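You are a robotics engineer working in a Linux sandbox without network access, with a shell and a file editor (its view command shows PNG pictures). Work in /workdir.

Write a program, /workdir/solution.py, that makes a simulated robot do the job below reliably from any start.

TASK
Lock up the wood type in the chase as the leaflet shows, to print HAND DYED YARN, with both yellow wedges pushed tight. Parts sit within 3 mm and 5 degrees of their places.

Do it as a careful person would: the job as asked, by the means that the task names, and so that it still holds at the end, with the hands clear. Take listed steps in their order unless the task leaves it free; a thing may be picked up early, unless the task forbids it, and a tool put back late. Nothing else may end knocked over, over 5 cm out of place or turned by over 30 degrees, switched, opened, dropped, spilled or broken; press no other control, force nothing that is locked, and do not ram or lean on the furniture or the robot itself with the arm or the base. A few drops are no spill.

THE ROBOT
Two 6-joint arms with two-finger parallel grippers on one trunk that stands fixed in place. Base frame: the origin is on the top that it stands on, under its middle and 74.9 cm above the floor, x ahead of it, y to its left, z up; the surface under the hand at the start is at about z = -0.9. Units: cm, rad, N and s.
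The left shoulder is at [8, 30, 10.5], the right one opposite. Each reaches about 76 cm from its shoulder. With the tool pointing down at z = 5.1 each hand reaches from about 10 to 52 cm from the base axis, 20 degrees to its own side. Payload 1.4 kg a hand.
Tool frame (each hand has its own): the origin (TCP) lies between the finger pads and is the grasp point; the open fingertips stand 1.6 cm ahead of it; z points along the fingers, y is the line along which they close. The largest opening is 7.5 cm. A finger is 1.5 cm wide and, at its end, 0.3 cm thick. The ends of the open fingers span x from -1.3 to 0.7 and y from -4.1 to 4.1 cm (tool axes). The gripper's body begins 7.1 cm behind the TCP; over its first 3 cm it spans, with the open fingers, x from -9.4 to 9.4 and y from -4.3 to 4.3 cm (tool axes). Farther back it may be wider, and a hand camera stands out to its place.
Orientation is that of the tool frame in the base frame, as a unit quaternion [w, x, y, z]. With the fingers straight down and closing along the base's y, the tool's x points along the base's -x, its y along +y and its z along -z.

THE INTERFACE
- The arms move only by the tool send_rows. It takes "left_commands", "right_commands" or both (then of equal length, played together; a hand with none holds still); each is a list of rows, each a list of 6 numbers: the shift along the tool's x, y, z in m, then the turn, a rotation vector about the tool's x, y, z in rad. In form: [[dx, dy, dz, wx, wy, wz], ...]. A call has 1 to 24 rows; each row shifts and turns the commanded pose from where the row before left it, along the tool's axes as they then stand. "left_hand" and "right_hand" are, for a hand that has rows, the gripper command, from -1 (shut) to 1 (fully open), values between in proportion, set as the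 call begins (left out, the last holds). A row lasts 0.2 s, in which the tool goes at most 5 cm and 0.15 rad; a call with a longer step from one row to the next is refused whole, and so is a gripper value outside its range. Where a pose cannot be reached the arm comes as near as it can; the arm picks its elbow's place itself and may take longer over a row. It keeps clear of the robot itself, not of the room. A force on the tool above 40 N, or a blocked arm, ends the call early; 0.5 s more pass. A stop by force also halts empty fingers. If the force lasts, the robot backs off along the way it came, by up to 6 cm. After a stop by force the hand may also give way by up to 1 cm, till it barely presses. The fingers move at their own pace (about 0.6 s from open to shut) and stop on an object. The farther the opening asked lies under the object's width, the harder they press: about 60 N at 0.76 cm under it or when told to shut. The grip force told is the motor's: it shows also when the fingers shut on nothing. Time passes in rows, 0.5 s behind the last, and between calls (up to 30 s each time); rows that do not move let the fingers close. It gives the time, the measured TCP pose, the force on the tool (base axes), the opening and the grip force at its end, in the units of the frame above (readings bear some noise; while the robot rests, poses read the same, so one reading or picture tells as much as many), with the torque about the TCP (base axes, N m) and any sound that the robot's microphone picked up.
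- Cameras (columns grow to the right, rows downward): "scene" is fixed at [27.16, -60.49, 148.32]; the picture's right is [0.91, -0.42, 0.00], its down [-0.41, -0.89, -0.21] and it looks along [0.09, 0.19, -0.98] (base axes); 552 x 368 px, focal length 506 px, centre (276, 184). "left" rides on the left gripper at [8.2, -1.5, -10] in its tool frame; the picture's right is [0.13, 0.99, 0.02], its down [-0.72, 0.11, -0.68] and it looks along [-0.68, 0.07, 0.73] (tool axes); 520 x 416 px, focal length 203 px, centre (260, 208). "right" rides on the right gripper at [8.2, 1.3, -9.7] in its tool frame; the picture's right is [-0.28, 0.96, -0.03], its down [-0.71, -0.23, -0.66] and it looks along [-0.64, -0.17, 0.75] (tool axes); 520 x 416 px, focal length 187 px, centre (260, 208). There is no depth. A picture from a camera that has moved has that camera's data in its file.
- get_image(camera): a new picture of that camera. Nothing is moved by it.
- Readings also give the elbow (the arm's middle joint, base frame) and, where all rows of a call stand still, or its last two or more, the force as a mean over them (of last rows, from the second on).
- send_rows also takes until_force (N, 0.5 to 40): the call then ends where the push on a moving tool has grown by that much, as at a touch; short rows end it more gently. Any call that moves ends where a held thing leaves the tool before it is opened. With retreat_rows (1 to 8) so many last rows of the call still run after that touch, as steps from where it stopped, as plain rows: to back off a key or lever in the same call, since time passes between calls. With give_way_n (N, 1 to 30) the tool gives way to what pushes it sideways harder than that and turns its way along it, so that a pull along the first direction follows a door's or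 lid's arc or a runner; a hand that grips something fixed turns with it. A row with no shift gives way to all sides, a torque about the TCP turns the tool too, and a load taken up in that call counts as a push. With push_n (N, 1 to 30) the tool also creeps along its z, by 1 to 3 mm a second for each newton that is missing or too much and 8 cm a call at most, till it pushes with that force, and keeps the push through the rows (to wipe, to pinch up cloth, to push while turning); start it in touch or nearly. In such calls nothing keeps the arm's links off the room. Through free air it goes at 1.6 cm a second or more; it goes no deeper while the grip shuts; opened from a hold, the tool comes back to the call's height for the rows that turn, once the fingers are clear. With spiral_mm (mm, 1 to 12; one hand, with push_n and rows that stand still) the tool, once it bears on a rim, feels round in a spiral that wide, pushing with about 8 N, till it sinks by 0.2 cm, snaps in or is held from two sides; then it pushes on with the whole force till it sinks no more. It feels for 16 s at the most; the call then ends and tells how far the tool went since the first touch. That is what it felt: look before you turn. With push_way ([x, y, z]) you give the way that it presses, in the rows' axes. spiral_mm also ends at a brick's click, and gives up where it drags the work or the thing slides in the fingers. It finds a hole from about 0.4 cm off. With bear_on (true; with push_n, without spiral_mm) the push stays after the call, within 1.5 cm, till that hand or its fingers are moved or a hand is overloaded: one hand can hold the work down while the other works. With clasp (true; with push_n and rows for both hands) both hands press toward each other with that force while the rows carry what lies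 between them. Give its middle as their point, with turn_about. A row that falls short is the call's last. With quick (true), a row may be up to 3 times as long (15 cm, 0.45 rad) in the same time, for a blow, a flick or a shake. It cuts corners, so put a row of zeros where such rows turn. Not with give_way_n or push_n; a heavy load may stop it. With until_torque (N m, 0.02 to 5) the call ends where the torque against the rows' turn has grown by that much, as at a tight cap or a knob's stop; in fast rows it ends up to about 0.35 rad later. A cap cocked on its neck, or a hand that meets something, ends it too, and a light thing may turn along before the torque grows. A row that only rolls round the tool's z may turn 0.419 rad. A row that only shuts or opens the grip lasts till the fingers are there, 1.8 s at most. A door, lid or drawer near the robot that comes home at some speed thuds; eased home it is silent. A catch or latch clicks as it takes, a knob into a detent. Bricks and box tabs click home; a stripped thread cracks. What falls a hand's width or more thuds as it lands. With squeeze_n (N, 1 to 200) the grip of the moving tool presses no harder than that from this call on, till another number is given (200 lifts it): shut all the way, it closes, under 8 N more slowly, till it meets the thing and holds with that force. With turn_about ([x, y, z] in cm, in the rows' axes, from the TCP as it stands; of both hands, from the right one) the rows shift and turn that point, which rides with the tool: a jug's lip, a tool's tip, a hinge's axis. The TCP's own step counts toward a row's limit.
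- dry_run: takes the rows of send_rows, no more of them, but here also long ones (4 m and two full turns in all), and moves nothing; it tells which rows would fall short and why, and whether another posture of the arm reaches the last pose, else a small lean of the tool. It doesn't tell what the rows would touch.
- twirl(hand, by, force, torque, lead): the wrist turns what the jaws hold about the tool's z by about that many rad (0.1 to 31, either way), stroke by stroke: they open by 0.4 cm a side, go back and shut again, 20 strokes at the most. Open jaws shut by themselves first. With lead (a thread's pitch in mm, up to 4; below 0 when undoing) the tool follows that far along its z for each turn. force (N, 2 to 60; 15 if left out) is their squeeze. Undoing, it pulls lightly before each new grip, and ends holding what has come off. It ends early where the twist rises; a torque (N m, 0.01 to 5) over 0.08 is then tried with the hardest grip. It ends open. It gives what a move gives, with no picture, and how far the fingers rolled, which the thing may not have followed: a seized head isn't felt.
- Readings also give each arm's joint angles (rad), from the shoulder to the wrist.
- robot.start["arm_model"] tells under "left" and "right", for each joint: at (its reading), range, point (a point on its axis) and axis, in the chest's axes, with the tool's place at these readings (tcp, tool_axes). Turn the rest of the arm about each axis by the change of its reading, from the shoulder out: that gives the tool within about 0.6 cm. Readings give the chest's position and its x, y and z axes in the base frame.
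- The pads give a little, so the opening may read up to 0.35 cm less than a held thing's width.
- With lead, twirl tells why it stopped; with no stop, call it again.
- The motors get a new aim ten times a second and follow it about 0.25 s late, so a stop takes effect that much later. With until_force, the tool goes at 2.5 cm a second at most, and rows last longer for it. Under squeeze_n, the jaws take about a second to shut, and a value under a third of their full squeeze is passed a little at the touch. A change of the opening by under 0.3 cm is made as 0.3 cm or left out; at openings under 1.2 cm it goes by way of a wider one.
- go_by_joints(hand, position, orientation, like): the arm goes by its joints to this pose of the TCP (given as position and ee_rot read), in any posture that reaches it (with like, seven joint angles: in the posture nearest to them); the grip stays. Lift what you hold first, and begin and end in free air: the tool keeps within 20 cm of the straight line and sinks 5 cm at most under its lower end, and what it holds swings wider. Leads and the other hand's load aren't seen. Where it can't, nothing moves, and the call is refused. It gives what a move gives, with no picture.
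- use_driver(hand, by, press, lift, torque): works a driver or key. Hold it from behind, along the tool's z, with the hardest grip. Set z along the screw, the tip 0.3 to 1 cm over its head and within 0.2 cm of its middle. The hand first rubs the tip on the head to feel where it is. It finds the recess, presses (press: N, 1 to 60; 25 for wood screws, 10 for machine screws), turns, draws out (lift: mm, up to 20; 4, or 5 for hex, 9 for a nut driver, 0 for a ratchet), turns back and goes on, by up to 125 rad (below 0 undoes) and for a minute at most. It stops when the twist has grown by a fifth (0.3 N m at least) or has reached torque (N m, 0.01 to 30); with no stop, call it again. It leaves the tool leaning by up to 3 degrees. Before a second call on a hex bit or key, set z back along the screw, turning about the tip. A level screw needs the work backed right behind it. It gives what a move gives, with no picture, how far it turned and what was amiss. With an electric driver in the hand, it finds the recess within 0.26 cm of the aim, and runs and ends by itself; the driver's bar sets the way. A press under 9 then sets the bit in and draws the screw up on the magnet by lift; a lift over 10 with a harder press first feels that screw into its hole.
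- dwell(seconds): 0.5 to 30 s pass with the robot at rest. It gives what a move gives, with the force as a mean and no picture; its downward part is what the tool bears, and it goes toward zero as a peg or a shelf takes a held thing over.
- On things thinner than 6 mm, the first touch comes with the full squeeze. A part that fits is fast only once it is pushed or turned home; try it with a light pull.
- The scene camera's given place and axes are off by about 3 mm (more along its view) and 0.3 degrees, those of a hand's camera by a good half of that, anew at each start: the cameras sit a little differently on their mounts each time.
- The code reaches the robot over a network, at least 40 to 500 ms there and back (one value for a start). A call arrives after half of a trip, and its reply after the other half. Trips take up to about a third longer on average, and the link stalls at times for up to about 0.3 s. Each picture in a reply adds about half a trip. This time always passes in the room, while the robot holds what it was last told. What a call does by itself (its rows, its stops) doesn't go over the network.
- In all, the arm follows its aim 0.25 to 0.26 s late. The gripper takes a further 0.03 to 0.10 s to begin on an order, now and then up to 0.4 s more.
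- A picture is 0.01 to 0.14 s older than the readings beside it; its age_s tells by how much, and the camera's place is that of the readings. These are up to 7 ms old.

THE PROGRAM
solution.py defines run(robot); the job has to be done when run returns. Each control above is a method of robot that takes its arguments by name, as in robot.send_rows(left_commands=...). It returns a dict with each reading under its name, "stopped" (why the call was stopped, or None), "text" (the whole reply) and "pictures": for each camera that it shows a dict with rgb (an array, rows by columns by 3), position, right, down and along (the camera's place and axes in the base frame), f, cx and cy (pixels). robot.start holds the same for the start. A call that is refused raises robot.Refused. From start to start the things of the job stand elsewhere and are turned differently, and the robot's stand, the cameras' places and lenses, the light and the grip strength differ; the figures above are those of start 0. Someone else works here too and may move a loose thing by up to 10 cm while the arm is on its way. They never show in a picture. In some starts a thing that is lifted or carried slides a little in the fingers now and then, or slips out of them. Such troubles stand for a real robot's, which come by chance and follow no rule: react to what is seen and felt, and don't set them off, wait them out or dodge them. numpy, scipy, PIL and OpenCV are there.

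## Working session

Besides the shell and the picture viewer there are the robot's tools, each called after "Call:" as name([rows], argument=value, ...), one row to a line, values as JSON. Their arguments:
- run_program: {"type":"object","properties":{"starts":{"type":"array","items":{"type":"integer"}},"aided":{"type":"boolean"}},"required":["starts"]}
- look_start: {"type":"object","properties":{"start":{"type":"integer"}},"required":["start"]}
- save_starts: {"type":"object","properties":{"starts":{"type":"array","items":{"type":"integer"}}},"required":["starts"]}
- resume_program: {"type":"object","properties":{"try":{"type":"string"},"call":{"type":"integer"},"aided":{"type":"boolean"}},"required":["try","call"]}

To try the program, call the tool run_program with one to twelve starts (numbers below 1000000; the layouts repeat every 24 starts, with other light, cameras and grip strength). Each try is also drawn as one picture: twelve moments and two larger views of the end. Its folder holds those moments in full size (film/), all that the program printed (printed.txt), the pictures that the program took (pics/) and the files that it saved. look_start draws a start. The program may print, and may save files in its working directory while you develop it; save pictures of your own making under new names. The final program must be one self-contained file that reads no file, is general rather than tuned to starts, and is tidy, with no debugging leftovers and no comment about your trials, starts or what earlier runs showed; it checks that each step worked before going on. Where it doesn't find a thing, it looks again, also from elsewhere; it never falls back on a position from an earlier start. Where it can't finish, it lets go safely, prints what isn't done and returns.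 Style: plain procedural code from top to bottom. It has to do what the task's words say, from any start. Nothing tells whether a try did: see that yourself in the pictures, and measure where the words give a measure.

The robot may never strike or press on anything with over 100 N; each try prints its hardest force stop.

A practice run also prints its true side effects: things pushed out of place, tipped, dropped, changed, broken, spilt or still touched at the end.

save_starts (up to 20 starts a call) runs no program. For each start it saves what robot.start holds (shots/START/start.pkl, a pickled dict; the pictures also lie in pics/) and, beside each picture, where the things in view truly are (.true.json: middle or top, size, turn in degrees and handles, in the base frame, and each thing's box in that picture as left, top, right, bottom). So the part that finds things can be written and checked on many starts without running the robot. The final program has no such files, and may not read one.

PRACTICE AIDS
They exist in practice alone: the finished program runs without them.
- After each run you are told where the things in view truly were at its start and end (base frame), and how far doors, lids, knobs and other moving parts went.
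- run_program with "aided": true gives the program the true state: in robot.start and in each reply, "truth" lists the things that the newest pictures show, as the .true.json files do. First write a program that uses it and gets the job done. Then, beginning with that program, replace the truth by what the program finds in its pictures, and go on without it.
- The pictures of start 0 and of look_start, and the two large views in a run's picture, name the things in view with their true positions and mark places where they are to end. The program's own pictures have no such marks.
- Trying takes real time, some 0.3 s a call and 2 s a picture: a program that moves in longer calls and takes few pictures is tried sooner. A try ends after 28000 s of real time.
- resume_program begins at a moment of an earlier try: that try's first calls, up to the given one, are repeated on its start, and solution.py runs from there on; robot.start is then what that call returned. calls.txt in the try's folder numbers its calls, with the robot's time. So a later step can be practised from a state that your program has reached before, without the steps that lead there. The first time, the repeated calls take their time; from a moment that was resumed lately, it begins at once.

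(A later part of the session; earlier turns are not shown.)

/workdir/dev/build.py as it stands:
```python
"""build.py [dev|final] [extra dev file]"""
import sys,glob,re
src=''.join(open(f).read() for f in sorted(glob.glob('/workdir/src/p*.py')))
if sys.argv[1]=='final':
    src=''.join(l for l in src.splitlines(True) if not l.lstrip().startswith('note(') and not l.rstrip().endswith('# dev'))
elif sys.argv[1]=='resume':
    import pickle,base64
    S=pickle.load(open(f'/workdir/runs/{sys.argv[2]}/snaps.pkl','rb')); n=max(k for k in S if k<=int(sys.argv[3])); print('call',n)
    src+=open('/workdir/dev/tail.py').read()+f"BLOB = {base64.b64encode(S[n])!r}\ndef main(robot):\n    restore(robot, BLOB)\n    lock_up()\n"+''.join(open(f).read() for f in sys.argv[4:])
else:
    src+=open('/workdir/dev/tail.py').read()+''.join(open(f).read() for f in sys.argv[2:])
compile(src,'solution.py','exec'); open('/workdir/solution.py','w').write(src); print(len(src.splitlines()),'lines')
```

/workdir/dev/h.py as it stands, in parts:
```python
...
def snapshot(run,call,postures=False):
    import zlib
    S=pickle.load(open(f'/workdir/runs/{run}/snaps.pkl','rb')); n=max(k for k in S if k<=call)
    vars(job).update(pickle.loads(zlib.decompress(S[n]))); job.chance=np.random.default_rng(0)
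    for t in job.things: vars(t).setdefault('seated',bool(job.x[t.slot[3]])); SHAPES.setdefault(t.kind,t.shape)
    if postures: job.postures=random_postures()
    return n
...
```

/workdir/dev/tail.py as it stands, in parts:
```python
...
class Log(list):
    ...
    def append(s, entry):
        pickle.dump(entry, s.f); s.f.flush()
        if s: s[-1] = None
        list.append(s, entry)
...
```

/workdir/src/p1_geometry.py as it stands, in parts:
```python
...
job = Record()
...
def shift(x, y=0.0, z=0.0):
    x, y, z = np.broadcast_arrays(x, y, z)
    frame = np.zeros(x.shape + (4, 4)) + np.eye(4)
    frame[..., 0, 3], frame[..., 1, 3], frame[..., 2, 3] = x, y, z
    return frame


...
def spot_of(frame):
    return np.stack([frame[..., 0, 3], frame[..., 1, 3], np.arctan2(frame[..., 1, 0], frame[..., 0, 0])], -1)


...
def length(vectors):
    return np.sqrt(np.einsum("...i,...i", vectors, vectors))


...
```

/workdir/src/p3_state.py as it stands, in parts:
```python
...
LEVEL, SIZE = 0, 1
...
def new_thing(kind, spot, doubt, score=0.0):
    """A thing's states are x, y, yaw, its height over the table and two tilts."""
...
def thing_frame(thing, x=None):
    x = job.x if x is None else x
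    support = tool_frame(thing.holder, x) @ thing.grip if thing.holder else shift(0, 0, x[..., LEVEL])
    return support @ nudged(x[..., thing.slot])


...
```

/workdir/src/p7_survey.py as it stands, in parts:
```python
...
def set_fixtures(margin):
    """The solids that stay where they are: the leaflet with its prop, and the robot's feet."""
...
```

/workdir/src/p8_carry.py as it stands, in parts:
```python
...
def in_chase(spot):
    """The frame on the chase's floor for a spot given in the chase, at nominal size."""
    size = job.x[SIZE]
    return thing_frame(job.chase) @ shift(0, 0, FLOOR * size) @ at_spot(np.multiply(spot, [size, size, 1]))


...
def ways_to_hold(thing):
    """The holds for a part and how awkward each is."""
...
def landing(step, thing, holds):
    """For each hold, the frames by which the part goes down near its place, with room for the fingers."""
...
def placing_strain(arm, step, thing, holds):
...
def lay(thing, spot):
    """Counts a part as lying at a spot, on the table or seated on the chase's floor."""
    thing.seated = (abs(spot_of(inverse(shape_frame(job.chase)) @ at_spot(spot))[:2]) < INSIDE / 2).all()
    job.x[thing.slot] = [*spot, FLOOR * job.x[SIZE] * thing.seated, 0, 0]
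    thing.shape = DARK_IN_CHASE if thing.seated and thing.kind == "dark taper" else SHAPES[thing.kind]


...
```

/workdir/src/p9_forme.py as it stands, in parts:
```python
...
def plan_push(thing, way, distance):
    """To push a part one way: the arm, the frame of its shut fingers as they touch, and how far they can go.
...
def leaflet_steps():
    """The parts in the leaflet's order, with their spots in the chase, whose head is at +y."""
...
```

```bash
cd /workdir && python - <<'E'
import glob,re,numpy as np
D={}
for f in sorted(glob.glob('runs/0[2-5]*/notes.txt')):
    s=int(f.split('start')[1].split('/')[0])
    for l in open(f):
        if 'leaflet' in l and l.count('[')==3:
            v=[float(x) for x in re.findall(r'-?\d+\.\d*',l)]; D[s%24]=(s,v,f)
for k in sorted(D):
    s,v,f=D[k]; v=np.array(v); L=v[:-5]; C=v[-5:-2]; d=C[:2]-L[:2]; c,sn=np.cos(L[2]),np.sin(L[2])
    print(k,f[5:-10],'leaf',L.round(1),'chase',C[:2].round(1),round(np.degrees(C[2])),'rel',np.round([c*d[0]+sn*d[1],-sn*d[0]+c*d[1]],1),round((np.degrees(C[2]-L[2])+180)%360-180),v[-1])
E
```

```text
0 052_start1200 leaf [58.9 -6.4  5.7  1.1] chase [ 45.3 -22.5] 325 rel [ -1.8 -21. ] 1 0.98
1 052_start313 leaf [44.4 -6.4  5.6  1. ] chase [ 30.3 -21.6] 315 rel [ -0.3 -20.7] -3 1.06
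2 052_start314 leaf [51.6  0.8  4.6  1.1] chase [31.4  4.6] 263 rel [ -0.8 -20.5] 1 1.01
3 052_start315 leaf [52.4 -5.   4.5  1.1] chase [34.3 -0.4] 266 rel [ -0.8 -18.7] 8 0.99
4 049_start1204 leaf [52.8 -7.4  5.4  1.1] chase [ 36.1 -18.7] 303 rel [ -2.  -20.1] -7 0.99
5 036_start53 leaf [55.2 -5.6  5.4  1. ] chase [ 41.4 -18.6] 313 rel [  1.3 -18.8] 3 0.98
6 023_start54 leaf [49.3  0.3  5.7  1.1] chase [ 38.1 -16.8] 331 rel [  0.5 -20.4] 5 0.94
7 040_start79 leaf [48.  -0.2  5.7  1. ] chase [ 41.4 -19.8] 322 rel [  5.  -20.1] -5 1.01
8 036_start56 leaf [ 56.7 -26.    4.9   1. ] chase [ 36.3 -28.6] 281 rel [ -0.4 -20.6] 3 0.96
9 050_start1209 leaf [ 53.8 -15.4   4.8   1. ] chase [ 31.9 -17.4] 279 rel [ -1.  -21.9] 1 1.07
10 050_start1210 leaf [57.  -5.1  5.5  1. ] chase [ 42.4 -20.7] 315 rel [  0.  -21.4] -2 1.07
11 051_start1235 leaf [ 56.7 -13.7   4.9   1.1] chase [ 37.1 -17.2] 278 rel [ -0.9 -19.9] -4 1.01
12 051_start300 leaf [34.6 44.8  0.7  1. ] chase [45.2 27.1] 217 rel [ -3.1 -20.4] 177 1.03
13 051_start301 leaf [ 59.6 -31.8   4.9   1. ] chase [ 47.3 -36.7] 99 rel [  2.5 -13. ] 178 1.08
14 051_start86 leaf [40.  29.7  0.2  1.1] chase [44.2  9.8] 13 rel [ -0.3 -20.3] 0 1.0
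15 051_start303 leaf [ 53.1 -17.3   4.8   1.1] chase [ 31.7 -27.1] 274 rel [  8.5 -21.9] 1 0.98
16 054_start400 leaf [52.  -6.   4.5  1.1] chase [31.4 -0.8] 255 rel [ -0.3 -21.2] -2 1.04
17 054_start89 leaf [ 64.8 -16.6   5.5   1. ] chase [ 48.8 -26.5] 312 rel [ -3.6 -18.5] -1 0.97
18 054_start402 leaf [ 50.  -29.    4.8   1.1] chase [ 28.6 -28.2] 273 rel [ -1.8 -21.3] 1 0.98
19 054_start403 leaf [50.8 -7.   4.8  1.1] chase [29.6 -8.6] 274 rel [ -0.6 -21.3] -2 1.03
20 054_start404 leaf [ 56.8 -12.8   5.4   1. ] chase [ 40.3 -26.5] 311 rel [  0.  -21.4] 1 1.05
21 052_start309 leaf [54.8 -9.2  5.   1. ] chase [ 22.9 -16.4] 14 rel [ -0.5 -32.6] 90 1.06
22 052_start310 leaf [47.4 -4.8  4.8  1.1] chase [ 23.1 -17.6] 276 rel [  9.9 -25.7] -1 0.94
23 052_start311 leaf [50.9 -4.6  4.7  1. ] chase [28.5  1.3] 280 rel [ -6.3 -22.3] 9 0.93
```

```bash
cd /workdir && sed -n 50,80p dev/h.py; awk '/^def (set_fixtures|clearance|room_around)\(/{p=1;print;next} /^def /{p=0} p' src/*.py; grep -n "^FEET" -A2 src/*.py
```

```text
                    S=shift(*r[:3]*100); S[:3,:3]=Rotation.from_rotvec(r[3:]).as_matrix(); T=T@S
                s.setq(arm,solve_joints(arm,T))
                if arm.name+'_hand' in kw: s.r[arm.name+'_finger_gap']=s.gap(arm,3.75*(kw[arm.name+'_hand']+1))
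        return dict(s.r)
    def gap(s,arm,g): return g
def truths(L,upto=None):
    """latest true spot of everything, from an aided log"""
    T=[]
    for l in L[:upto]:
        for t in l.get('r',{}).get('truth',[]):
            k=kind_of(t); sp=np.r_[t['centre'][:2],np.radians(t['yaw']+YAW0.get(k,0))]
            if not any(k==a and length((sp-b)[:2])<.3 for a,b in T): T.append((k,sp))
    return T
def logged_views(L):
    for l in L:
        if 'r' not in l: continue
        if l['name']!='get_image':
            if 'right_joint angles' in l['r']: take_readings(l['r'])
        elif l['kw']['camera']!='scene': yield new_view(pic(l),job.arms[l['kw']['camera']=='right'])
def nearest(T,kind,spot):
    k,sp=min(T,key=lambda t:length((t[1]-spot)[:2])); d=spot-sp; d[2]=np.degrees(wrap(d[2],SHAPES[k].period)); return k,d
def colour_map(views,mid,R=52,res=4,marks=True):
    P=lattice(spread(R,1/res)[::-1],spread(R,1/res),[0])[:,[1,0,2]]+[*mid,job.x[LEVEL]+2]; n=int(np.sqrt(len(P))); S=np.zeros((len(P),3)); W=np.zeros(len(P))+1e-6; G=np.zeros(len(P))
    for v in views:
        uv=pixels(v,inverse(v.frame),P); r=v.frame[:3,3]-P; g=v.f*r[:,2]/(r**2).sum(1)*(sample(v.image,uv)[:,3]>.99); w=g**4; S+=sample(v.rgb,uv)*w[:,None]; W+=w; G=np.maximum(G,g)
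    im=(S/W[:,None]*np.where(G>4,1,.6)[:,None]).reshape(n,n,3).astype(np.uint8).copy()
    for t in job.things if marks else []:
        p=(apply(shape_frame(t),np.c_[t.shape.outline,np.zeros(4)])[:,:2]-mid)*[res,-res]+n//2; cv2.polylines(im,[(p*16).astype(np.int32)],True,(0,255,0),1,cv2.LINE_AA,4); cv2.putText(im,t.kind[:2],tuple(p.max(0).astype(int)),0,.35,(0,255,255))
    return im
def at_call(st,L,i):
    """job as it was just before log entry i was made (estimates only)"""
def room_around(points, radii, skip=()):
    """How far balls are from the table, the fixtures and the things, up to 3 cm."""
    radii = np.broadcast_to(radii, points.shape[:-1])
    bottom = points[..., 2] - radii
    room = np.minimum(bottom - job.x[LEVEL], 3)
    for planes in job.fixtures:
        near = bottom < 3 - planes[4, 3]
        room[near] = np.minimum(room[near], distance_to(planes, points[near]) - radii[near])
    low = bottom < job.x[LEVEL] + 7.5
    points, radii, least = points[low], radii[low], room[low]
    for thing in job.things:
        if thing.holder is None and not any(thing is other for other in skip):
            reach = length(thing.shape.outline).max() * job.x[SIZE] + 3 + radii
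            near = length(points[:, :2] - job.x[thing.slot[:2]]) < reach
            for planes in solids_of(thing) if near.any() else []:
                least[near] = np.minimum(least[near], distance_to(planes, points[near]) - radii[near])
    room[low] = least
    return room


def clearance(arm, q, gap, skip=(), load=None):
    """For each of several postures, how far the arm is from touching anything."""
    points, radii = arm_balls(arm, true_links(arm, q, job.x), gap, load)
    room = room_around(points, radii, skip)
    room[:, :3] += 2 * np.maximum(room[:, :3] - 0.6, 0)  # near the shoulder the arm strays less from its aim
    return np.minimum(room.min(1), np.interp(self_clearance(arm, q, gap), [-9, -2, -1.6, 0, 0.3, 1.5],
                                             [-18, -1, 0.1, 0.25, 0.55, 3]))


# ---------------------------------------------------------------- moving

FRICTION_LAG = np.radians([0.3, 0.82, 0.57, 0.6, 0.5, 0.48])
STIFFNESS = np.array([8000, 8000, 8000, 3000, 1000, 1000])  # N cm / rad
TIP = np.array([[0, 0, 1.3]])


def set_fixtures(margin):
    """The solids that stay where they are: the leaflet with its prop, and the robot's feet."""
    width, height = LEAFLET_WIDTH * job.leaflet[3] + 3 * margin, LEAFLET_HEIGHT * job.leaflet[3] + 2 * margin
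    depth = height * np.sin(LEAFLET_LEAN) + 1
    board = prism(rectangle(width, depth) + [0, depth / 2], -1, height * np.cos(LEAFLET_LEAN))
    board[0] = [0, -np.cos(LEAFLET_LEAN), np.sin(LEAFLET_LEAN), -margin]
    feet = [prism(foot, -1, 2.1) for foot in FEET]
    job.fixtures = np.array([board @ inverse(shift(0, 0, job.x[LEVEL]) @ at_spot(job.leaflet))] + feet)


# ---------------------------------------------------------------- finding the parts

src/p7_survey.py:78:FEET = [rectangle(7.4, 20.4) + [6, 30], rectangle(7.4, 20.4) + [6, -30], rectangle(9, 9)]
src/p7_survey.py-79-
src/p7_survey.py-80-
```

```bash
cd /workdir && cat > dev/mc.py <<'E'
# random chase poses: is every step plannable?
exec(open('/workdir/dev/h.py').read())
np.set_printoptions(legacy='1.25',precision=1)
snapshot('052_start311',200)
last=[]
def note(*a): last[:]=a
rng=np.random.default_rng(int(sys.argv[1])); x0,c0=job.x.copy(),job.cov.copy()
def trial(ch,leaf,size):
    job.x,job.cov=x0.copy(),c0.copy(); job.things=[job.chase]; job.failed=[]; job.x[SIZE]=size
    for a in job.arms: a.held=None; a.at_work=True
    job.x[job.chase.slot[:3]]=ch; job.leaflet=np.r_[leaf,1.05]; set_fixtures(.5); out=[]
    def push(t,way,d):
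        plan_push(t,way,d); return last[2]
    H=(thing_frame(job.chase)[:2,:2]*[-1,1]).T
    for n,step in enumerate(leaflet_steps()):
        t=new_thing(step.kind,[0,0,0],.1); lay(t,spot_of(in_chase(step.spot)))
        if n not in (0,3,4,10,13,14,15,16,17): continue
        holds,awk=ways_to_hold(t); keep=abs(holds[:,2,1])<.17; holds,awk=holds[keep],awk[keep]
        C=np.array([awk+placing_strain(a,step,t,holds) for a in job.arms]); i=C.min(0).argmin(); r=[C.min()]
        lay(t,spot_of(landing(step,t,holds[i][None])[0][-1]))
        if step.kind=='wedge':
            way=in_chase(step.spot)[:2,0]; r.append(push(t,way,6.2)); lay(t,spot_of(in_chase(step.spot)@shift(-.5))); r.append(push(t,way,.5))
        else:
            for ax in (0,1):
                if step.kind=='dark taper' and ax==1 or step.kind=='red taper' and ax==0: d=.4
                else: d=.8
                lay(t,spot_of(shift(*(-d*H[ax]))@in_chase(step.spot))); r.append(push(t,H[ax],d))
        lay(t,spot_of(in_chase(step.spot))); out.append((n,r))
    return out
if __name__=='__main__':
  for k in range(int(sys.argv[2])):
    while 1:
        p=rng.uniform([22,-40],[52,32]); d=min(length(p-[8,30]),length(p-[8,-30]))
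        if 19<d<44 and length(p)>27: break
    ly=rng.uniform(4.4,7.0)%(2*np.pi); rel=rng.choice([0,0,0,1,2,3])*np.pi/2+rng.normal(0,.07)
    off=np.array([rng.normal(0,3),-rng.choice([19,20,21,22,25,14.5])]); c,s=np.cos(ly),np.sin(ly); lp=p-[c*off[0]-s*off[1],s*off[0]+c*off[1]]
    size=rng.uniform(.93,1.08); o=trial([*p,ly+rel],[*lp,ly],size)
    print(p,'reach %.0f'%d,'yaw %.0f leaf'%(np.degrees(ly+rel)%360),lp,'%.0f off %.0f s %.2f'%(np.degrees(ly),off[1],size),'worst %.1f'%max(max(r) for n,r in o),[(n,np.array(r)) for n,r in o if max(r)>9],flush=True)
E
(timeout 560 python dev/mc.py 1 40 > v/mc1.txt 2>&1 &); timeout 560 python dev/mc.py 2 40 > v/mc2.txt 2>&1; sleep 5; cat v/mc1.txt v/mc2.txt | sed 's/array//g' | cut -c1-220
```

```text
[37.4 28.4] reach 29 yaw 97 leaf [51.7 30.7] 274 off -14 s 1.05 worst 2.5 []
[34.3 -0.4] reach 40 yaw 168 leaf [58.  -8.5] 256 off -25 s 1.05 worst 2.4 []
[31.1 -7.3] reach 32 yaw 269 leaf [52.1 -7.4] 272 off -21 s 1.04 worst 2.3 []
[30.4 -5.1] reach 34 yaw 211 leaf [21.9  6.7] 38 off -14 s 0.97 worst 2.6 []
[ 37.5 -31.7] reach 30 yaw 353 leaf [42.1 -7. ] 345 off -25 s 0.94 worst 5.9 []
[37.9 -6.9] reach 38 yaw 256 leaf [ 59.3 -12.2] 261 off -22 s 0.97 worst 3.4 []
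[37.3 14.2] reach 33 yaw 8 leaf [62.2 17. ] 274 off -25 s 0.96 worst 3.3 []
[ 46.1 -26.2] reach 38 yaw 268 leaf [ 60.5 -27.7] 264 off -14 s 1.00 worst 2.8 []
[ 30.2 -39.5] reach 24 yaw 344 leaf [ 34.7 -14.9] 348 off -25 s 0.96 worst 3.0 []
[41.2 18. ] reach 35 yaw 311 leaf [30.8 33.9] 36 off -19 s 0.99 worst inf [(0, ([inf, 1.4, 0.9])), (4, ([inf, 1.6, 0.5]))]
[ 39.7 -38.2] reach 33 yaw 346 leaf [ 41.9 -23.9] 352 off -14 s 1.03 worst 2.4 []
[29.4 15.3] reach 26 yaw 197 leaf [53.2 23.2] 284 off -25 s 0.95 worst 3.6 []
[ 33.3 -17.2] reach 28 yaw 176 leaf [35.2  2.7] 355 off -20 s 0.97 worst 2.6 []
[ 34.6 -32.4] reach 27 yaw 161 leaf [ 38.6 -11.7] 346 off -21 s 0.99 worst 2.4 []
[ 46.3 -15.4] reach 41 yaw 237 leaf [50.7  4.8] 333 off -20 s 0.97 worst 3.4 []
[44.9 10.2] reach 42 yaw 268 leaf [65.9 12.1] 271 off -21 s 1.00 worst 2.3 []
[39.6 20.5] reach 33 yaw 93 leaf [31.8 41.4] 0 off -21 s 0.95 worst 4.2 []
[ 28.1 -19.6] reach 23 yaw 118 leaf [44.8 -8.5] 299 off -20 s 1.05 worst 2.4 []
[45.7 14.7] reach 41 yaw 337 leaf [50.4 28.4] 341 off -14 s 0.94 worst 6.9 []
[ 36.7 -24.7] reach 29 yaw 184 leaf [ 58.7 -25.2] 272 off -22 s 1.05 worst 2.4 []
[ 37.8 -29.3] reach 30 yaw 33 leaf [ 28.  -10.4] 36 off -21 s 0.95 worst 3.7 []
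[ 44.  -26.5] reach 36 yaw 216 leaf [ 58.9 -13.1] 311 off -20 s 1.08 worst 2.4 []
[40.8  9.9] reach 38 yaw 61 leaf [49.  28.3] 330 off -20 s 0.96 worst 3.5 []
[32.8  6.2] reach 34 yaw 309 leaf [48.8 19.8] 309 off -21 s 1.00 worst 2.3 []
[ 29.8 -18.5] reach 25 yaw 21 leaf [22.1 -0.8] 13 off -19 s 0.96 worst 3.2 []
[26.5 -8.9] reach 28 yaw 261 leaf [27.9 12.2] 352 off -21 s 1.03 worst 2.4 []
[ 33.7 -26.5] reach 26 yaw 35 leaf [ 51.4 -13.3] 304 off -22 s 0.98 worst 2.9 []
[ 42.8 -32.3] reach 35 yaw 178 leaf [ 62.9 -29.9] 268 off -20 s 1.06 worst 2.4 []
[ 41.3 -10.7] reach 39 yaw 145 leaf [53.7  7.5] 329 off -22 s 1.06 worst 2.5 []
[40.4 19.7] reach 34 yaw 330 leaf [54.9 40.1] 326 off -25 s 0.96 worst 3.4 []
[43.1 -7.1] reach 42 yaw 26 leaf [34.   4.6] 26 off -14 s 1.02 worst 2.6 []
[ 45.  -10.7] reach 42 yaw 191 leaf [64.7 -7.3] 281 off -20 s 0.93 worst 6.6 []
[ 47.  -32.8] reach 39 yaw 54 leaf [ 60.5 -16.8] 319 off -21 s 1.07 worst 2.9 []
[40.5 -3.5] reach 42 yaw 133 leaf [28.  12.1] 36 off -20 s 0.94 worst 5.9 []
[30.9 26.8] reach 23 yaw 6 leaf [28.3 45.6] 9 off -19 s 1.05 worst 2.3 []
[ 31.6 -36.5] reach 24 yaw 219 leaf [ 47.5 -22.8] 310 off -21 s 0.95 worst 7.1 []
[28.3 -8.3] reach 30 yaw 296 leaf [47.3  2.8] 297 off -22 s 1.07 worst 2.3 []
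[38.9 15.5] reach 34 yaw 176 leaf [58.3  9.7] 262 off -20 s 1.07 worst 2.4 []
[48.  17.2] reach 42 yaw 87 leaf [62.7 16.9] 260 off -14 s 0.97 worst 4.3 []
[ 40.6 -12.2] reach 37 yaw 52 leaf [58.6  5.2] 319 off -25 s 1.05 worst 2.7 []
[34.2 30.2] reach 26 yaw 340 leaf [38.9 43.9] 342 off -14 s 1.01 worst 2.3 []
[ 43.4 -26.1] reach 36 yaw 72 leaf [52.4 -8.2] 334 off -20 s 1.07 worst 2.7 []
[ 42.1 -25.2] reach 34 yaw 292 leaf [ 63.4 -22.3] 291 off -21 s 1.08 worst 2.3 []
[ 50.3 -22.4] reach 43 yaw 72 leaf [53.6 -1.6] 348 off -21 s 1.00 worst 4.4 []
[39.7  5.1] reach 40 yaw 358 leaf [38.9 19.7] 355 off -14 s 0.99 worst 2.8 []
[39.1 29.2] reach 31 yaw 1 leaf [40.7 54.1] 358 off -25 s 0.97 worst 2.8 []
[ 34.7 -18.7] reach 29 yaw 350 leaf [36.4 -4.3] 349 off -14 s 1.03 worst 2.4 []
[36.8 25.8] reach 29 yaw 357 leaf [32.9 40.2] 2 off -14 s 0.94 worst 5.5 []
[46.9 29.3] reach 39 yaw 80 leaf [71.5 24.6] 254 off -25 s 0.97 worst 4.2 []
[ 43.4 -22.9] reach 36 yaw 263 leaf [ 68.  -27.9] 263 off -25 s 0.97 worst 3.2 []
[36.6 24.2] reach 29 yaw 191 leaf [56.1 32.2] 288 off -21 s 1.00 worst 2.4 []
[27.4 17.5] reach 23 yaw 247 leaf [38.7 35.1] 344 off -20 s 1.03 worst 2.4 []
```

```bash
cd /workdir && python dev/build.py dev
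```

```text
2785 lines
```

Call:
run_program(starts=[89,412,413,414,415,416,417,420,421,422], aided=true)

```text
start 89: the program ran to its end; ended at 1897 s after 799 calls; force stops 0; side effects: none; picture: runs/055_start89/film.png
truly, at the start (base frame, cm): iron chase middle [48.1, -26.0, 0.0], turned -49.0 degrees; letter d block middle [56.8, -37.2, 0.3], turned -75.0 degrees; letter n block middle [68.1, -61.5, 0.3], turned -95.0 degrees; letter a block middle [34.2, -39.2, 0.3], turned -18.0 degrees; letter h block middle [66.9, -28.5, 0.3], turned -47.0 degrees; furniture strip middle [72.6, -38.9, 0.1], turned 115.0 degrees; letter d block middle [20.4, -29.3, 0.3], turned 36.0 degrees; letter e block middle [12.4, -16.1, 0.3], turned -112.0 degrees; letter y block middle [45.8, 11.9, 0.3], turned -15.0 degrees; letter d block middle [19.0, -11.0, 0.3], turned 145.0 degrees; furniture strip middle [42.7, -49.3, 0.1], turned -46.0 degrees; letter n block middle [27.6, -15.9, 0.3], turned 125.0 degrees; letter r block middle [33.4, -12.5, 0.3], turned 161.0 degrees; letter a block middle [25.4, -7.9, 0.3], turned 131.0 degrees; letter y block middle [44.2, -5.5, 0.3], turned -163.0 degrees; dark taper stick middle [46.2, -68.5, 0.1], turned 54.0 degrees
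truly, at the end (base frame, cm): iron chase middle [48.1, -26.0, 0.0], turned -49.0 degrees; letter d block middle [45.1, -19.9, 0.8], turned -49.0 degrees; letter n block middle [41.1, -23.3, 0.8], turned -49.0 degrees; letter a block middle [45.1, -27.9, 0.8], turned -49.0 degrees; letter h block middle [55.4, -23.8, 0.8], turned -49.0 degrees; furniture strip middle [46.3, -25.3, 0.6], turned 131.0 degrees; letter d block middle [51.5, -27.2, 0.8], turned -49.0 degrees; letter e block middle [47.1, -22.2, 0.8], turned -49.0 degrees; letter y block middle [47.4, -30.5, 0.8], turned -49.0 degrees; letter d block middle [49.0, -16.5, 0.8], turned -49.0 degrees; furniture strip middle [50.3, -21.8, 0.6], turned -49.0 degrees; letter n block middle [51.1, -18.8, 0.8], turned -49.0 degrees; letter r block middle [43.0, -25.5, 0.8], turned -49.0 degrees; letter a block middle [53.3, -21.3, 0.8], turned -49.0 degrees; letter y block middle [49.2, -24.6, 0.8], turned -49.0 degrees; dark taper stick middle [53.5, -29.6, 0.6], turned 41.0 degrees
calls 799 real 2763 cpu 315 mem 593

start 412: the program ran to its end; ended at 3022 s after 1333 calls; force stops 0; side effects: none; picture: runs/055_start412/film.png
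truly, at the start (base frame, cm): iron chase middle [37.7, -16.8, 0.3], turned -56.0 degrees; letter d block middle [39.6, -40.7, 0.6], turned 141.0 degrees; letter n block middle [13.9, -21.4, 0.6], turned -109.0 degrees; letter a block middle [9.4, -14.4, 0.6], turned -11.0 degrees; letter h block middle [50.3, -46.5, 0.6], turned -64.0 degrees; furniture strip middle [36.5, -35.6, 0.3], turned -137.0 degrees; letter d block middle [74.6, -26.3, 0.6], turned -84.0 degrees; letter e block middle [33.5, 4.9, 0.6], turned 146.0 degrees; letter y block middle [19.3, -7.5, 0.6], turned 15.0 degrees; letter d block middle [12.1, -0.9, 0.6], turned 28.0 degrees; furniture strip middle [58.1, -57.7, 0.3], turned 136.0 degrees; letter n block middle [21.9, 16.0, 0.6], turned -3.0 degrees; letter r block middle [57.6, -41.8, 0.6], turned 2.0 degrees; letter a block middle [37.6, 13.4, 0.6], turned 139.0 degrees; letter y block middle [-5.5, -8.2, 0.6], turned -131.0 degrees; dark taper stick middle [58.1, -32.8, 0.3], turned -39.0 degrees
truly, at the end (base frame, cm): iron chase middle [37.7, -16.8, 0.3], turned -56.0 degrees; letter d block middle [35.8, -9.9, 1.1], turned -56.0 degrees; letter n block middle [30.6, -13.3, 1.1], turned -56.0 degrees; letter a block middle [43.5, -12.7, 1.1], turned -56.0 degrees; letter h block middle [45.4, -15.6, 1.1], turned 124.0 degrees; furniture strip middle [43.8, -18.1, 1.6], turned 126.0 degrees; letter d block middle [40.8, -18.6, 1.1], turned -55.0 degrees; letter e block middle [37.7, -12.4, 1.1], turned -56.0 degrees; letter y block middle [38.8, -15.8, 1.1], turned -56.0 degrees; letter d block middle [39.8, -7.3, 1.1], turned -56.0 degrees; furniture strip middle [35.7, -16.0, 0.8], turned 124.0 degrees; letter n block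 middle [41.6, -10.0, 1.1], turned 124.0 degrees; letter r block middle [32.3, -15.8, 1.1], turned -56.0 degrees; letter a block middle [34.1, -18.5, 1.1], turned -56.0 degrees; letter y block middle [36.1, -21.5, 1.1], turned -56.0 degrees; dark taper stick middle [47.1, -29.6, 0.3], turned 56.0 degrees
Giving up: something is in the way down
Not done: part 15 (dark taper) is not in its place.
Not done: part 16 (red taper) is not in its place.
Not done: part 17 (wedge) is not in its place.
Not done: part 18 (wedge) is not in its place.
calls 1333 real 3949 cpu 371 mem 584

start 413: the program ran to its end; ended at 1955 s after 731 calls; force stops 0; side effects: none; picture: runs/055_start413/film.png
truly, at the start (base frame, cm): iron chase middle [41.0, -18.7, 0.1], turned -47.0 degrees; letter d block middle [46.5, -2.7, 0.4], turned -48.0 degrees; letter n block middle [37.1, 10.6, 0.4], turned -148.0 degrees; letter a block middle [63.0, -35.8, 0.4], turned -165.0 degrees; letter h block middle [65.1, -54.7, 0.4], turned 98.0 degrees; furniture strip middle [51.0, -42.0, 0.1], turned -121.0 degrees; letter d block middle [9.0, -9.0, 0.4], turned -161.0 degrees; letter e block middle [-2.6, -10.8, 0.4], turned 145.0 degrees; letter y block middle [37.5, 2.3, 0.4], turned 128.0 degrees; letter d block middle [64.6, -28.7, 0.4], turned 109.0 degrees; furniture strip middle [43.4, -40.2, 0.1], turned -104.0 degrees; letter n block middle [25.5, -37.4, 0.4], turned -165.0 degrees; letter r block middle [15.5, -20.9, 0.4], turned 33.0 degrees; letter a block middle [22.2, -12.3, 0.4], turned 24.0 degrees; letter y block middle [31.7, -5.7, 0.4], turned -26.0 degrees; dark taper stick middle [28.2, -27.8, 0.1], turned -41.0 degrees
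truly, at the end (base frame, cm): iron chase middle [41.0, -18.7, 0.1], turned -47.0 degrees; letter d block middle [37.7, -12.5, 0.9], turned -47.0 degrees; letter n block middle [33.7, -16.1, 0.9], turned -47.0 degrees; letter a block middle [37.9, -20.7, 0.9], turned -47.0 degrees; letter h block middle [48.3, -16.2, 0.9], turned 133.0 degrees; furniture strip middle [39.1, -18.0, 0.6], turned -47.0 degrees; letter d block middle [41.6, -8.9, 0.9], turned -47.0 degrees; letter e block middle [39.8, -14.8, 0.9], turned -47.0 degrees; letter y block middle [40.3, -23.3, 0.9], turned -47.0 degrees; letter d block middle [44.4, -19.8, 0.9], turned -47.0 degrees; furniture strip middle [43.0, -14.4, 0.6], turned -47.0 degrees; letter n block middle [43.8, -11.3, 0.9], turned 133.0 degrees; letter r block middle [35.8, -18.3, 0.9], turned -47.0 degrees; letter a block middle [46.1, -13.8, 0.9], turned -47.0 degrees; letter y block middle [42.0, -17.3, 0.9], turned -47.0 degrees; dark taper stick middle [46.6, -22.1, 0.6], turned 43.0 degrees
calls 731 real 2757 cpu 250 mem 557

start 414: the program ran to its end; ended at 2013 s after 791 calls; force stops 0; side effects: none; picture: runs/055_start414/film.png
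truly, at the start (base frame, cm): iron chase middle [38.5, -16.5, 0.8], turned -29.0 degrees; letter n block middle [27.2, -5.0, 1.0], turned 110.0 degrees; letter a block middle [41.3, -0.2, 1.0], turned -75.0 degrees; letter h block middle [56.4, -11.0, 1.0], turned 46.0 degrees; furniture strip middle [51.0, -37.5, 0.8], turned -131.0 degrees; letter d block middle [75.8, -21.9, 1.0], turned -116.0 degrees; letter e block middle [2.8, -15.9, 1.0], turned 6.0 degrees; letter y block middle [32.4, -31.0, 1.0], turned 52.0 degrees; letter d block middle [21.1, -8.4, 1.0], turned -145.0 degrees; furniture strip middle [50.0, -26.4, 0.8], turned 37.0 degrees; letter r block middle [62.7, -31.5, 1.0], turned -98.0 degrees; letter a block middle [23.1, 9.7, 1.0], turned 156.0 degrees; letter y block middle [15.6, 16.1, 1.0], turned -124.0 degrees; dark taper stick middle [68.4, -45.5, 0.8], turned 102.0 degrees; red taper stick middle [60.9, -42.1, 0.8], turned 73.0 degrees; wedge quoin middle [10.4, -6.4, 0.9], turned 104.0 degrees
truly, at the end (base frame, cm): iron chase middle [38.5, -16.5, 0.8], turned -29.0 degrees; letter d block middle [33.6, -11.9, 1.5], turned -29.0 degrees; letter n block middle [38.9, -8.9, 1.5], turned -29.0 degrees; letter a block middle [36.3, -19.3, 1.5], turned -29.0 degrees; letter h block middle [44.6, -12.0, 1.5], turned -29.0 degrees; furniture strip middle [36.5, -16.5, 1.3], turned 151.0 degrees; letter d block middle [42.0, -16.6, 1.5], turned -29.0 degrees; letter e block middle [36.2, -13.3, 1.5], turned -29.0 degrees; letter y block middle [39.0, -14.9, 1.5], turned -29.0 degrees; letter d block middle [36.1, -7.3, 1.5], turned -29.0 degrees; furniture strip middle [39.1, -11.9, 1.3], turned -29.0 degrees; letter n block middle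 [31.0, -16.4, 1.5], turned 151.0 degrees; letter r block middle [33.6, -17.8, 1.5], turned -29.0 degrees; letter a block middle [41.7, -10.4, 1.5], turned -29.0 degrees; letter y block middle [39.3, -21.0, 1.5], turned -29.0 degrees; dark taper stick middle [44.7, -18.0, 1.3], turned 61.0 degrees
calls 791 real 2808 cpu 314 mem 529

start 415: the program ran to its end; ended at 2466 s after 991 calls; force stops 0; side effects: none; picture: runs/055_start415/film.png
truly, at the start (base frame, cm): iron chase middle [41.0, -19.7, 0.9], turned -38.0 degrees; letter d block middle [81.5, -21.2, 1.2], turned 28.0 degrees; letter n block middle [33.2, 1.0, 1.2], turned 123.0 degrees; letter a block middle [17.8, -29.6, 1.2], turned 110.0 degrees; letter h block middle [24.2, -37.8, 1.2], turned -104.0 degrees; furniture strip middle [56.8, -30.4, 0.9], turned -120.0 degrees; letter d block middle [21.1, -21.1, 1.2], turned -174.0 degrees; letter e block middle [14.7, -19.6, 1.2], turned -29.0 degrees; letter y block middle [0.2, -14.5, 1.2], turned 81.0 degrees; letter d block middle [22.1, 13.3, 1.2], turned -22.0 degrees; furniture strip middle [78.5, -38.0, 0.9], turned 63.0 degrees; letter n block middle [33.6, -46.2, 1.2], turned 37.0 degrees; letter r block middle [15.5, -4.5, 1.2], turned 110.0 degrees; letter a block middle [13.8, 9.5, 1.2], turned -67.0 degrees; letter y block middle [27.1, -9.9, 1.2], turned 169.0 degrees; dark taper stick middle [32.7, -34.8, 0.9], turned -24.0 degrees
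truly, at the end (base frame, cm): iron chase middle [41.0, -19.7, 0.9], turned -38.0 degrees; letter d block middle [44.8, -20.3, 1.7], turned -38.0 degrees; letter n block middle [42.7, -11.6, 1.7], turned -38.0 degrees; letter a block middle [38.3, -22.3, 1.7], turned -38.0 degrees; letter h block middle [48.2, -15.9, 1.7], turned -38.0 degrees; furniture strip middle [42.4, -14.9, 1.4], turned 142.0 degrees; letter d block middle [36.6, -14.0, 1.7], turned -38.0 degrees; letter e block middle [39.2, -15.9, 1.7], turned -38.0 degrees; letter y block middle [41.9, -18.0, 1.7], turned -38.0 degrees; letter d block middle [40.0, -9.6, 1.7], turned -38.0 degrees; furniture strip middle [39.0, -19.3, 1.4], turned 142.0 degrees; letter n block middle [33.2, -18.3, 1.7], turned 142.0 degrees; letter r block middle [35.6, -20.2, 1.7], turned -38.0 degrees; letter a block middle [45.4, -13.7, 1.7], turned -38.0 degrees; letter y block middle [41.2, -24.5, 1.7], turned -38.0 degrees; dark taper stick middle [47.4, -22.2, 1.4], turned 52.0 degrees
calls 991 real 3232 cpu 388 mem 597

start 416: the program ran to its end; ended at 1731 s after 725 calls; force stops 0; side effects: none; picture: runs/055_start416/film.png
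truly, at the start (base frame, cm): iron chase middle [36.3, -28.6, 0.6], turned -79.0 degrees; letter d block middle [50.1, -22.8, 0.9], turned 17.0 degrees; letter n block middle [35.3, -14.5, 0.9], turned -117.0 degrees; letter a block middle [27.5, 0.4, 0.9], turned 79.0 degrees; letter h block middle [22.8, -66.3, 0.9], turned -52.0 degrees; furniture strip middle [25.1, -47.1, 0.7], turned 5.0 degrees; letter d block middle [20.7, -13.7, 0.9], turned 11.0 degrees; letter e block middle [49.2, -54.9, 0.9], turned 72.0 degrees; letter y block middle [46.3, 2.0, 0.9], turned 151.0 degrees; letter d block middle [21.7, -40.5, 0.9], turned 161.0 degrees; furniture strip middle [57.0, -62.6, 0.7], turned 13.0 degrees; letter n block middle [17.3, -24.2, 0.9], turned 68.0 degrees; letter r block middle [12.0, -2.8, 0.9], turned 36.0 degrees; letter a block middle [43.6, -44.8, 0.9], turned 136.0 degrees; letter y block middle [52.2, -43.1, 0.9], turned -97.0 degrees; dark taper stick middle [33.3, -57.1, 0.7], turned 20.0 degrees
truly, at the end (base frame, cm): iron chase middle [36.3, -28.6, 0.6], turned -79.0 degrees; letter d block middle [41.8, -20.9, 1.4], turned -79.0 degrees; letter n block middle [42.4, -24.0, 1.4], turned 101.0 degrees; letter a block middle [43.1, -27.2, 1.4], turned -79.0 degrees; letter h block middle [43.7, -30.4, 1.4], turned -79.0 degrees; furniture strip middle [40.2, -26.1, 1.2], turned -79.0 degrees; letter d block middle [36.7, -21.9, 1.4], turned -79.0 degrees; letter e block middle [37.3, -24.9, 1.4], turned -79.0 degrees; letter y block middle [33.5, -32.2, 1.4], turned -79.0 degrees; letter d block middle [38.6, -31.4, 1.4], turned -79.0 degrees; furniture strip middle [35.1, -27.1, 1.2], turned -79.0 degrees; letter n block middle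 [31.6, -22.8, 1.4], turned 101.0 degrees; letter r block middle [32.2, -25.7, 1.4], turned -79.0 degrees; letter a block middle [32.8, -28.7, 1.4], turned -79.0 degrees; letter y block middle [37.9, -28.0, 1.4], turned -79.0 degrees; dark taper stick middle [39.2, -34.4, 1.2], turned 11.0 degrees
calls 725 real 2490 cpu 239 mem 557

start 417: the program ran to its end; ended at 1748 s after 716 calls; force stops 0; side effects: none; picture: runs/055_start417/film.png
truly, at the start (base frame, cm): iron chase middle [32.5, -17.3, 0.0], turned -81.0 degrees; letter d block middle [51.3, 12.2, 0.4], turned 114.0 degrees; letter n block middle [35.4, 18.6, 0.4], turned 97.0 degrees; letter a block middle [11.5, -0.1, 0.4], turned 141.0 degrees; letter h block middle [20.1, -1.4, 0.4], turned 5.0 degrees; furniture strip middle [24.3, -36.5, 0.1], turned 8.0 degrees; letter d block middle [41.4, -51.5, 0.4], turned 143.0 degrees; letter e block middle [48.9, -14.4, 0.4], turned -56.0 degrees; letter y block middle [10.9, 14.0, 0.4], turned -176.0 degrees; letter d block middle [26.8, 7.7, 0.4], turned 49.0 degrees; furniture strip middle [23.0, -42.2, 0.1], turned -163.0 degrees; letter n block middle [16.4, -18.1, 0.4], turned -50.0 degrees; letter r block middle [47.0, -5.9, 0.4], turned 117.0 degrees; letter a block middle [50.8, -27.9, 0.4], turned 149.0 degrees; letter y block middle [42.2, 5.6, 0.4], turned 4.0 degrees; dark taper stick middle [21.4, -55.3, 0.1], turned 161.0 degrees
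truly, at the end (base frame, cm): iron chase middle [32.5, -17.3, 0.0], turned -81.0 degrees; letter d block middle [35.0, -20.5, 0.9], turned -81.0 degrees; letter n block middle [27.5, -10.6, 0.9], turned -81.0 degrees; letter a block middle [28.5, -17.3, 0.9], turned -81.0 degrees; letter h block middle [40.7, -19.7, 0.9], turned -81.0 degrees; furniture strip middle [37.0, -14.7, 0.7], turned -81.0 degrees; letter d block middle [39.1, -8.9, 0.9], turned -81.0 degrees; letter e block middle [33.8, -13.1, 0.9], turned -81.0 degrees; letter y block middle [29.1, -21.2, 0.9], turned -81.0 degrees; letter d block middle [33.3, -9.8, 0.9], turned -81.0 degrees; furniture strip middle [31.2, -15.6, 0.7], turned 99.0 degrees; letter n block middle [39.6, -12.4, 0.9], turned 99.0 degrees; letter r block middle [28.0, -13.8, 0.9], turned -81.0 degrees; letter a block middle [40.2, -16.0, 0.9], turned -81.0 degrees; letter y block middle [34.4, -16.7, 0.9], turned -81.0 degrees; dark taper stick middle [35.5, -23.9, 0.7], turned 9.0 degrees
calls 716 real 2560 cpu 270 mem 559

start 420: the program ran to its end; ended at 1883 s after 813 calls; force stops 0; side effects: none; picture: runs/055_start420/film.png
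truly, at the start (base frame, cm): iron chase middle [44.6, 26.6, 0.8], turned -140.0 degrees; letter d block middle [67.0, 53.6, 1.1], turned 159.0 degrees; letter n block middle [60.0, 64.4, 1.1], turned -147.0 degrees; letter a block middle [32.7, 15.9, 1.1], turned -56.0 degrees; letter h block middle [48.7, 3.8, 1.1], turned -20.0 degrees; furniture strip middle [68.6, 34.2, 0.8], turned 49.0 degrees; letter d block middle [25.2, 25.6, 1.1], turned 81.0 degrees; letter e block middle [13.1, 11.0, 1.1], turned 132.0 degrees; letter y block middle [18.8, -7.8, 1.1], turned 161.0 degrees; letter d block middle [51.8, 47.8, 1.1], turned 156.0 degrees; furniture strip middle [64.8, 20.3, 0.8], turned -138.0 degrees; letter n block middle [36.5, -0.4, 1.1], turned 60.0 degrees; letter r block middle [18.3, 23.5, 1.1], turned -60.0 degrees; letter a block middle [31.4, 36.5, 1.1], turned -20.0 degrees; letter y block middle [25.4, 4.2, 1.1], turned 75.0 degrees; dark taper stick middle [62.8, 41.5, 0.8], turned -128.0 degrees
truly, at the end (base frame, cm): iron chase middle [44.6, 26.6, 0.8], turned -140.0 degrees; letter d block middle [43.3, 23.0, 1.6], turned -140.0 degrees; letter n block middle [47.7, 34.1, 1.6], turned -140.0 degrees; letter a block middle [49.6, 21.0, 1.6], turned -140.0 degrees; letter h block middle [46.9, 18.7, 1.6], turned 40.0 degrees; furniture strip middle [45.4, 28.6, 1.3], turned 40.0 degrees; letter d block middle [54.9, 25.5, 1.6], turned -140.0 degrees; letter e block middle [48.7, 27.7, 1.6], turned -140.0 degrees; letter y block middle [46.1, 25.4, 1.6], turned -140.0 degrees; letter d block middle [51.2, 29.8, 1.6], turned -140.0 degrees; furniture strip middle [49.1, 24.3, 1.3], turned -140.0 degrees; letter n block middle [52.3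, 23.3, 1.6], turned 40.0 degrees; letter r block middle [45.2, 32.1, 1.6], turned -140.0 degrees; letter a block middle [42.7, 29.9, 1.6], turned -140.0 degrees; letter y block middle [39.8, 27.5, 1.6], turned -140.0 degrees; dark taper stick middle [40.7, 20.8, 1.3], turned -50.0 degrees
calls 813 real 2799 cpu 323 mem 560

start 421: the program ran to its end; ended at 2030 s after 841 calls; force stops 0; side effects: none; picture: runs/055_start421/film.png
truly, at the start (base frame, cm): iron chase middle [46.3, -36.8, 0.4], turned 99.0 degrees; letter d block middle [24.4, -23.6, 0.7], turned 13.0 degrees; letter n block middle [17.0, -33.4, 0.7], turned -33.0 degrees; letter a block middle [46.0, -61.0, 0.7], turned -4.0 degrees; letter h block middle [37.7, 3.6, 0.7], turned -129.0 degrees; furniture strip middle [37.9, -52.2, 0.4], turned 9.0 degrees; letter d block middle [56.0, -0.4, 0.7], turned -47.0 degrees; letter e block middle [18.8, -13.1, 0.7], turned -107.0 degrees; letter y block middle [49.2, -15.5, 0.7], turned 159.0 degrees; letter d block middle [6.6, -16.4, 0.7], turned -143.0 degrees; furniture strip middle [44.6, -54.9, 0.4], turned 30.0 degrees; letter n block middle [40.6, -20.3, 0.7], turned -39.0 degrees; letter r block middle [61.7, -62.2, 0.7], turned -148.0 degrees; letter a block middle [42.5, -71.4, 0.7], turned -76.0 degrees; letter y block middle [24.4, -9.0, 0.7], turned -40.0 degrees; dark taper stick middle [17.5, -52.6, 0.4], turned -131.0 degrees
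truly, at the end (base frame, cm): iron chase middle [46.3, -36.8, 0.4], turned 99.0 degrees; letter d block middle [39.8, -45.3, 1.3], turned 99.0 degrees; letter n block middle [51.4, -43.5, 1.3], turned 99.0 degrees; letter a block middle [38.6, -38.2, 1.3], turned 99.0 degrees; letter h block middle [38.0, -34.5, 1.3], turned -81.0 degrees; furniture strip middle [41.8, -39.5, 1.0], turned 99.0 degrees; letter d block middle [45.6, -44.4, 1.3], turned 99.0 degrees; letter e block middle [45.0, -41.0, 1.3], turned 99.0 degrees; letter y block middle [49.6, -32.9, 1.3], turned 99.0 degrees; letter d block middle [43.8, -33.6, 1.3], turned 99.0 degrees; furniture strip middle [47.6, -38.5, 1.0], turned 99.0 degrees; letter n block middle [39.2, -41.8, 1.3], turned -81.0 degrees; letter r block middle [50.8, -40.2, 1.3], turned 99.0 degrees; letter a block middle [50.3, -36.8, 1.3], turned 99.0 degrees; letter y block middle [44.4, -37.4, 1.3], turned 99.0 degrees; dark taper stick middle [43.2, -30.2, 1.0], turned -171.0 degrees
calls 841 real 2768 cpu 257 mem 548

start 422: the program ran to its end; ended at 2278 s after 963 calls; force stops 0; side effects: none; picture: runs/055_start422/film.png
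truly, at the start (base frame, cm): iron chase middle [44.5, 9.4, 0.7], turned 13.0 degrees; letter d block middle [49.7, 26.6, 1.0], turned -161.0 degrees; letter n block middle [29.6, 2.4, 1.0], turned -13.0 degrees; letter a block middle [75.3, 25.2, 1.0], turned 53.0 degrees; letter h block middle [27.3, 9.4, 1.0], turned 140.0 degrees; furniture strip middle [58.1, 7.7, 0.8], turned 99.0 degrees; letter d block middle [38.6, -12.6, 1.0], turned -166.0 degrees; letter e block middle [38.6, 24.1, 1.0], turned 88.0 degrees; letter y block middle [18.7, 16.4, 1.0], turned 115.0 degrees; letter d block middle [20.4, -12.7, 1.0], turned -54.0 degrees; furniture strip middle [74.0, 14.3, 0.8], turned -5.0 degrees; letter n block middle [51.7, -6.6, 1.0], turned 22.0 degrees; letter r block middle [6.4, 9.7, 1.0], turned -15.0 degrees; letter a block middle [13.7, 1.3, 1.0], turned -73.0 degrees; letter y block middle [45.3, -12.6, 1.0], turned -104.0 degrees; dark taper stick middle [61.4, 24.7, 0.8], turned -129.0 degrees
truly, at the end (base frame, cm): iron chase middle [44.5, 9.4, 0.7], turned 13.0 degrees; letter d block middle [37.4, 9.6, 1.6], turned 13.0 degrees; letter n block middle [39.4, 15.6, 1.6], turned 13.0 degrees; letter a block middle [44.7, 5.7, 1.6], turned 13.0 degrees; letter h block middle [46.1, 17.1, 1.6], turned -167.0 degrees; furniture strip middle [41.7, 13.4, 1.3], turned -167.0 degrees; letter d block middle [47.2, 11.8, 1.6], turned 13.0 degrees; letter e block middle [40.5, 10.3, 1.6], turned 13.0 degrees; letter y block middle [43.8, 11.1, 1.6], turned 13.0 degrees; letter d block middle [36.2, 14.9, 1.6], turned 13.0 degrees; furniture strip middle [42.9, 8.1, 1.3], turned 13.0 degrees; letter n block middle [38.5, 4.3, 1.6], turned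 13.0 degrees; letter r block middle [41.5, 5.0, 1.6], turned 13.0 degrees; letter a block middle [42.7, 16.4, 1.6], turned 13.0 degrees; letter y block middle [48.2, 6.5, 1.6], turned 13.0 degrees; dark taper stick middle [50.4, 12.6, 1.3], turned 103.0 degrees
calls 963 real 3026 cpu 329 mem 540
```

```bash
cd /workdir; for d in runs/055*; do echo == $d; grep "TROUBLE\|score \|located\|roll \|Error\|end wedge\|end .*taper" $d/notes.txt | cut -c1-130 | head -30; done
```

```text
== runs/055_start412
215 TROUBLE the strip sits badly in the fingers
221 TROUBLE the strip sits badly in the fingers
324 score strip 0.28
332 score strip 0.14
367 score D 0.73
367 located D [ 36.12 -10.4   -0.99   0.51   0.     0.  ] True 0.73
375 score D 0.72
375 located D [ 36.1  -10.41  -0.99   0.51   0.     0.  ] True 0.72
414 score E 0.71
414 located E [ 37.97 -12.86  -0.99   0.51   0.     0.  ] True 0.71
423 score E 0.70
423 located E [ 37.96 -12.82  -0.98   0.51   0.     0.  ] True 0.70
726 TROUBLE something is in the way down
736 TROUBLE something is in the way down
769 TROUBLE something is in the way down
779 TROUBLE something is in the way down
811 TROUBLE something is in the way down
821 TROUBLE something is in the way down
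854 TROUBLE something is in the way down
863 TROUBLE something is in the way down
901 TROUBLE something is in the way down
911 TROUBLE something is in the way down
943 TROUBLE something is in the way down
952 TROUBLE something is in the way down
1001 TROUBLE something is in the way down
1010 TROUBLE something is in the way down
1081 TROUBLE something is in the way down
1090 TROUBLE something is in the way down
1215 TROUBLE something is in the way down
1226 TROUBLE something is in the way down
== runs/055_start413
729 end dark taper [ 0.07  0.02 -0.03] 
729 end red taper [ 0.09  0.06 -0.08] 
729 end wedge [ 0.02 -0.    0.29] [0.11 0.14]
729 end wedge [-0.01 -0.06 -0.06] [0.16 0.15]
== runs/055_start414
401 TROUBLE the arm fell short
521 TROUBLE the dark taper does not show
789 end dark taper [ 0.08 -0.03 -0.1 ] 
789 end red taper [ 0.1  -0.02  0.04] 
789 end wedge [0.08 0.04 0.51] [0.06 0.08]
789 end wedge [ 0.15 -0.06  0.03] [0.13 0.14]
== runs/055_start415
444 TROUBLE the strip does not show
453 TROUBLE the strip is gone
613 TROUBLE the arm fell short
618 TROUBLE the arm fell short
860 TROUBLE the wedge cannot be reached
860 TROUBLE the wedge cannot be reached
862 TROUBLE the wedge does not show
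988 end dark taper [0.05 0.06 0.1 ] 
988 end red taper [ 0.13  0.08 -0.34] 
988 end wedge [0.03 0.06 0.17] [0.08 0.11]
988 end wedge [ 0.17 -0.04  0.04] [0.12 0.12]
== runs/055_start416
723 end dark taper [0.11 0.02 0.1 ] 
723 end red taper [ 0.12  0.   -1.32] 
723 end wedge [ 0.06 -0.1   0.16] [0.1  0.18]
723 end wedge [-0.07 -0.09  0.09] [0.15 0.15]
== runs/055_start417
441 TROUBLE stopped in row 7 (right hand): the held thing left the tool; the commanded pose is now the measured one
453 score A 0.63
453 located A [11.97 -0.34  2.77  0.    0.    0.  ] False 0.63
714 end dark taper [ 0.07 -0.05  0.15] 
714 end red taper [ 0.08  0.05 -0.31] 
714 end wedge [ 0.   -0.12  0.21] [0.09 0.1 ]
714 end wedge [-0.11 -0.04  0.1 ] [0.11 0.11]
== runs/055_start420
414 TROUBLE there is no clear way for the arm
616 TROUBLE the red taper does not show
811 end dark taper [-0.04  0.04  0.06] 
811 end red taper [ 0.01  0.03 -0.03] 
811 end wedge [ 0.    0.01 -0.47] [0.09 0.13]
811 end wedge [ 0.03 -0.03 -0.08] [0.02 0.06]
== runs/055_start421
433 TROUBLE the arm fell short
732 score red taper 0.52
732 located red taper [ 55.67 -37.42   1.73   0.56   0.     0.  ] True 0.52
838 end dark taper [ 0.1  -0.01  0.05] 
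838 end red taper [-0.03 -0.07 -0.04] 
838 end wedge [-0.01 -0.25  0.1 ] [0.1  0.13]
838 end wedge [ 0.1  -0.07  0.  ] [0.1  0.14]
== runs/055_start422
309 TROUBLE the D is not where it was
317 TROUBLE the D is gone
512 TROUBLE the A cannot be reached
720 TROUBLE the red taper does not show
961 end dark taper [ 0.06 -0.13  0.2 ] 
961 end red taper [-0.04 -0.11 -0.25] 
961 end wedge [ 0.03 -0.02  0.15] [0.03 0.07]
961 end wedge [ 0.22 -0.06  0.14] [0.12 0.11]
== runs/055_start89
717 TROUBLE stopped in row 8 (right hand): the held thing left the tool; the commanded pose is now the measured one
726 score wedge 0.60
726 located wedge [ 31.34 -29.53  -3.13   0.     0.     0.  ] False 0.60
797 end dark taper [0.06 0.02 0.1 ] 
797 end red taper [ 0.03  0.09 -0.24] 
797 end wedge [-0.   -0.05  0.2 ] [0.06 0.09]
797 end wedge [ 0.1  -0.02  0.08] [0.11 0.12]
```

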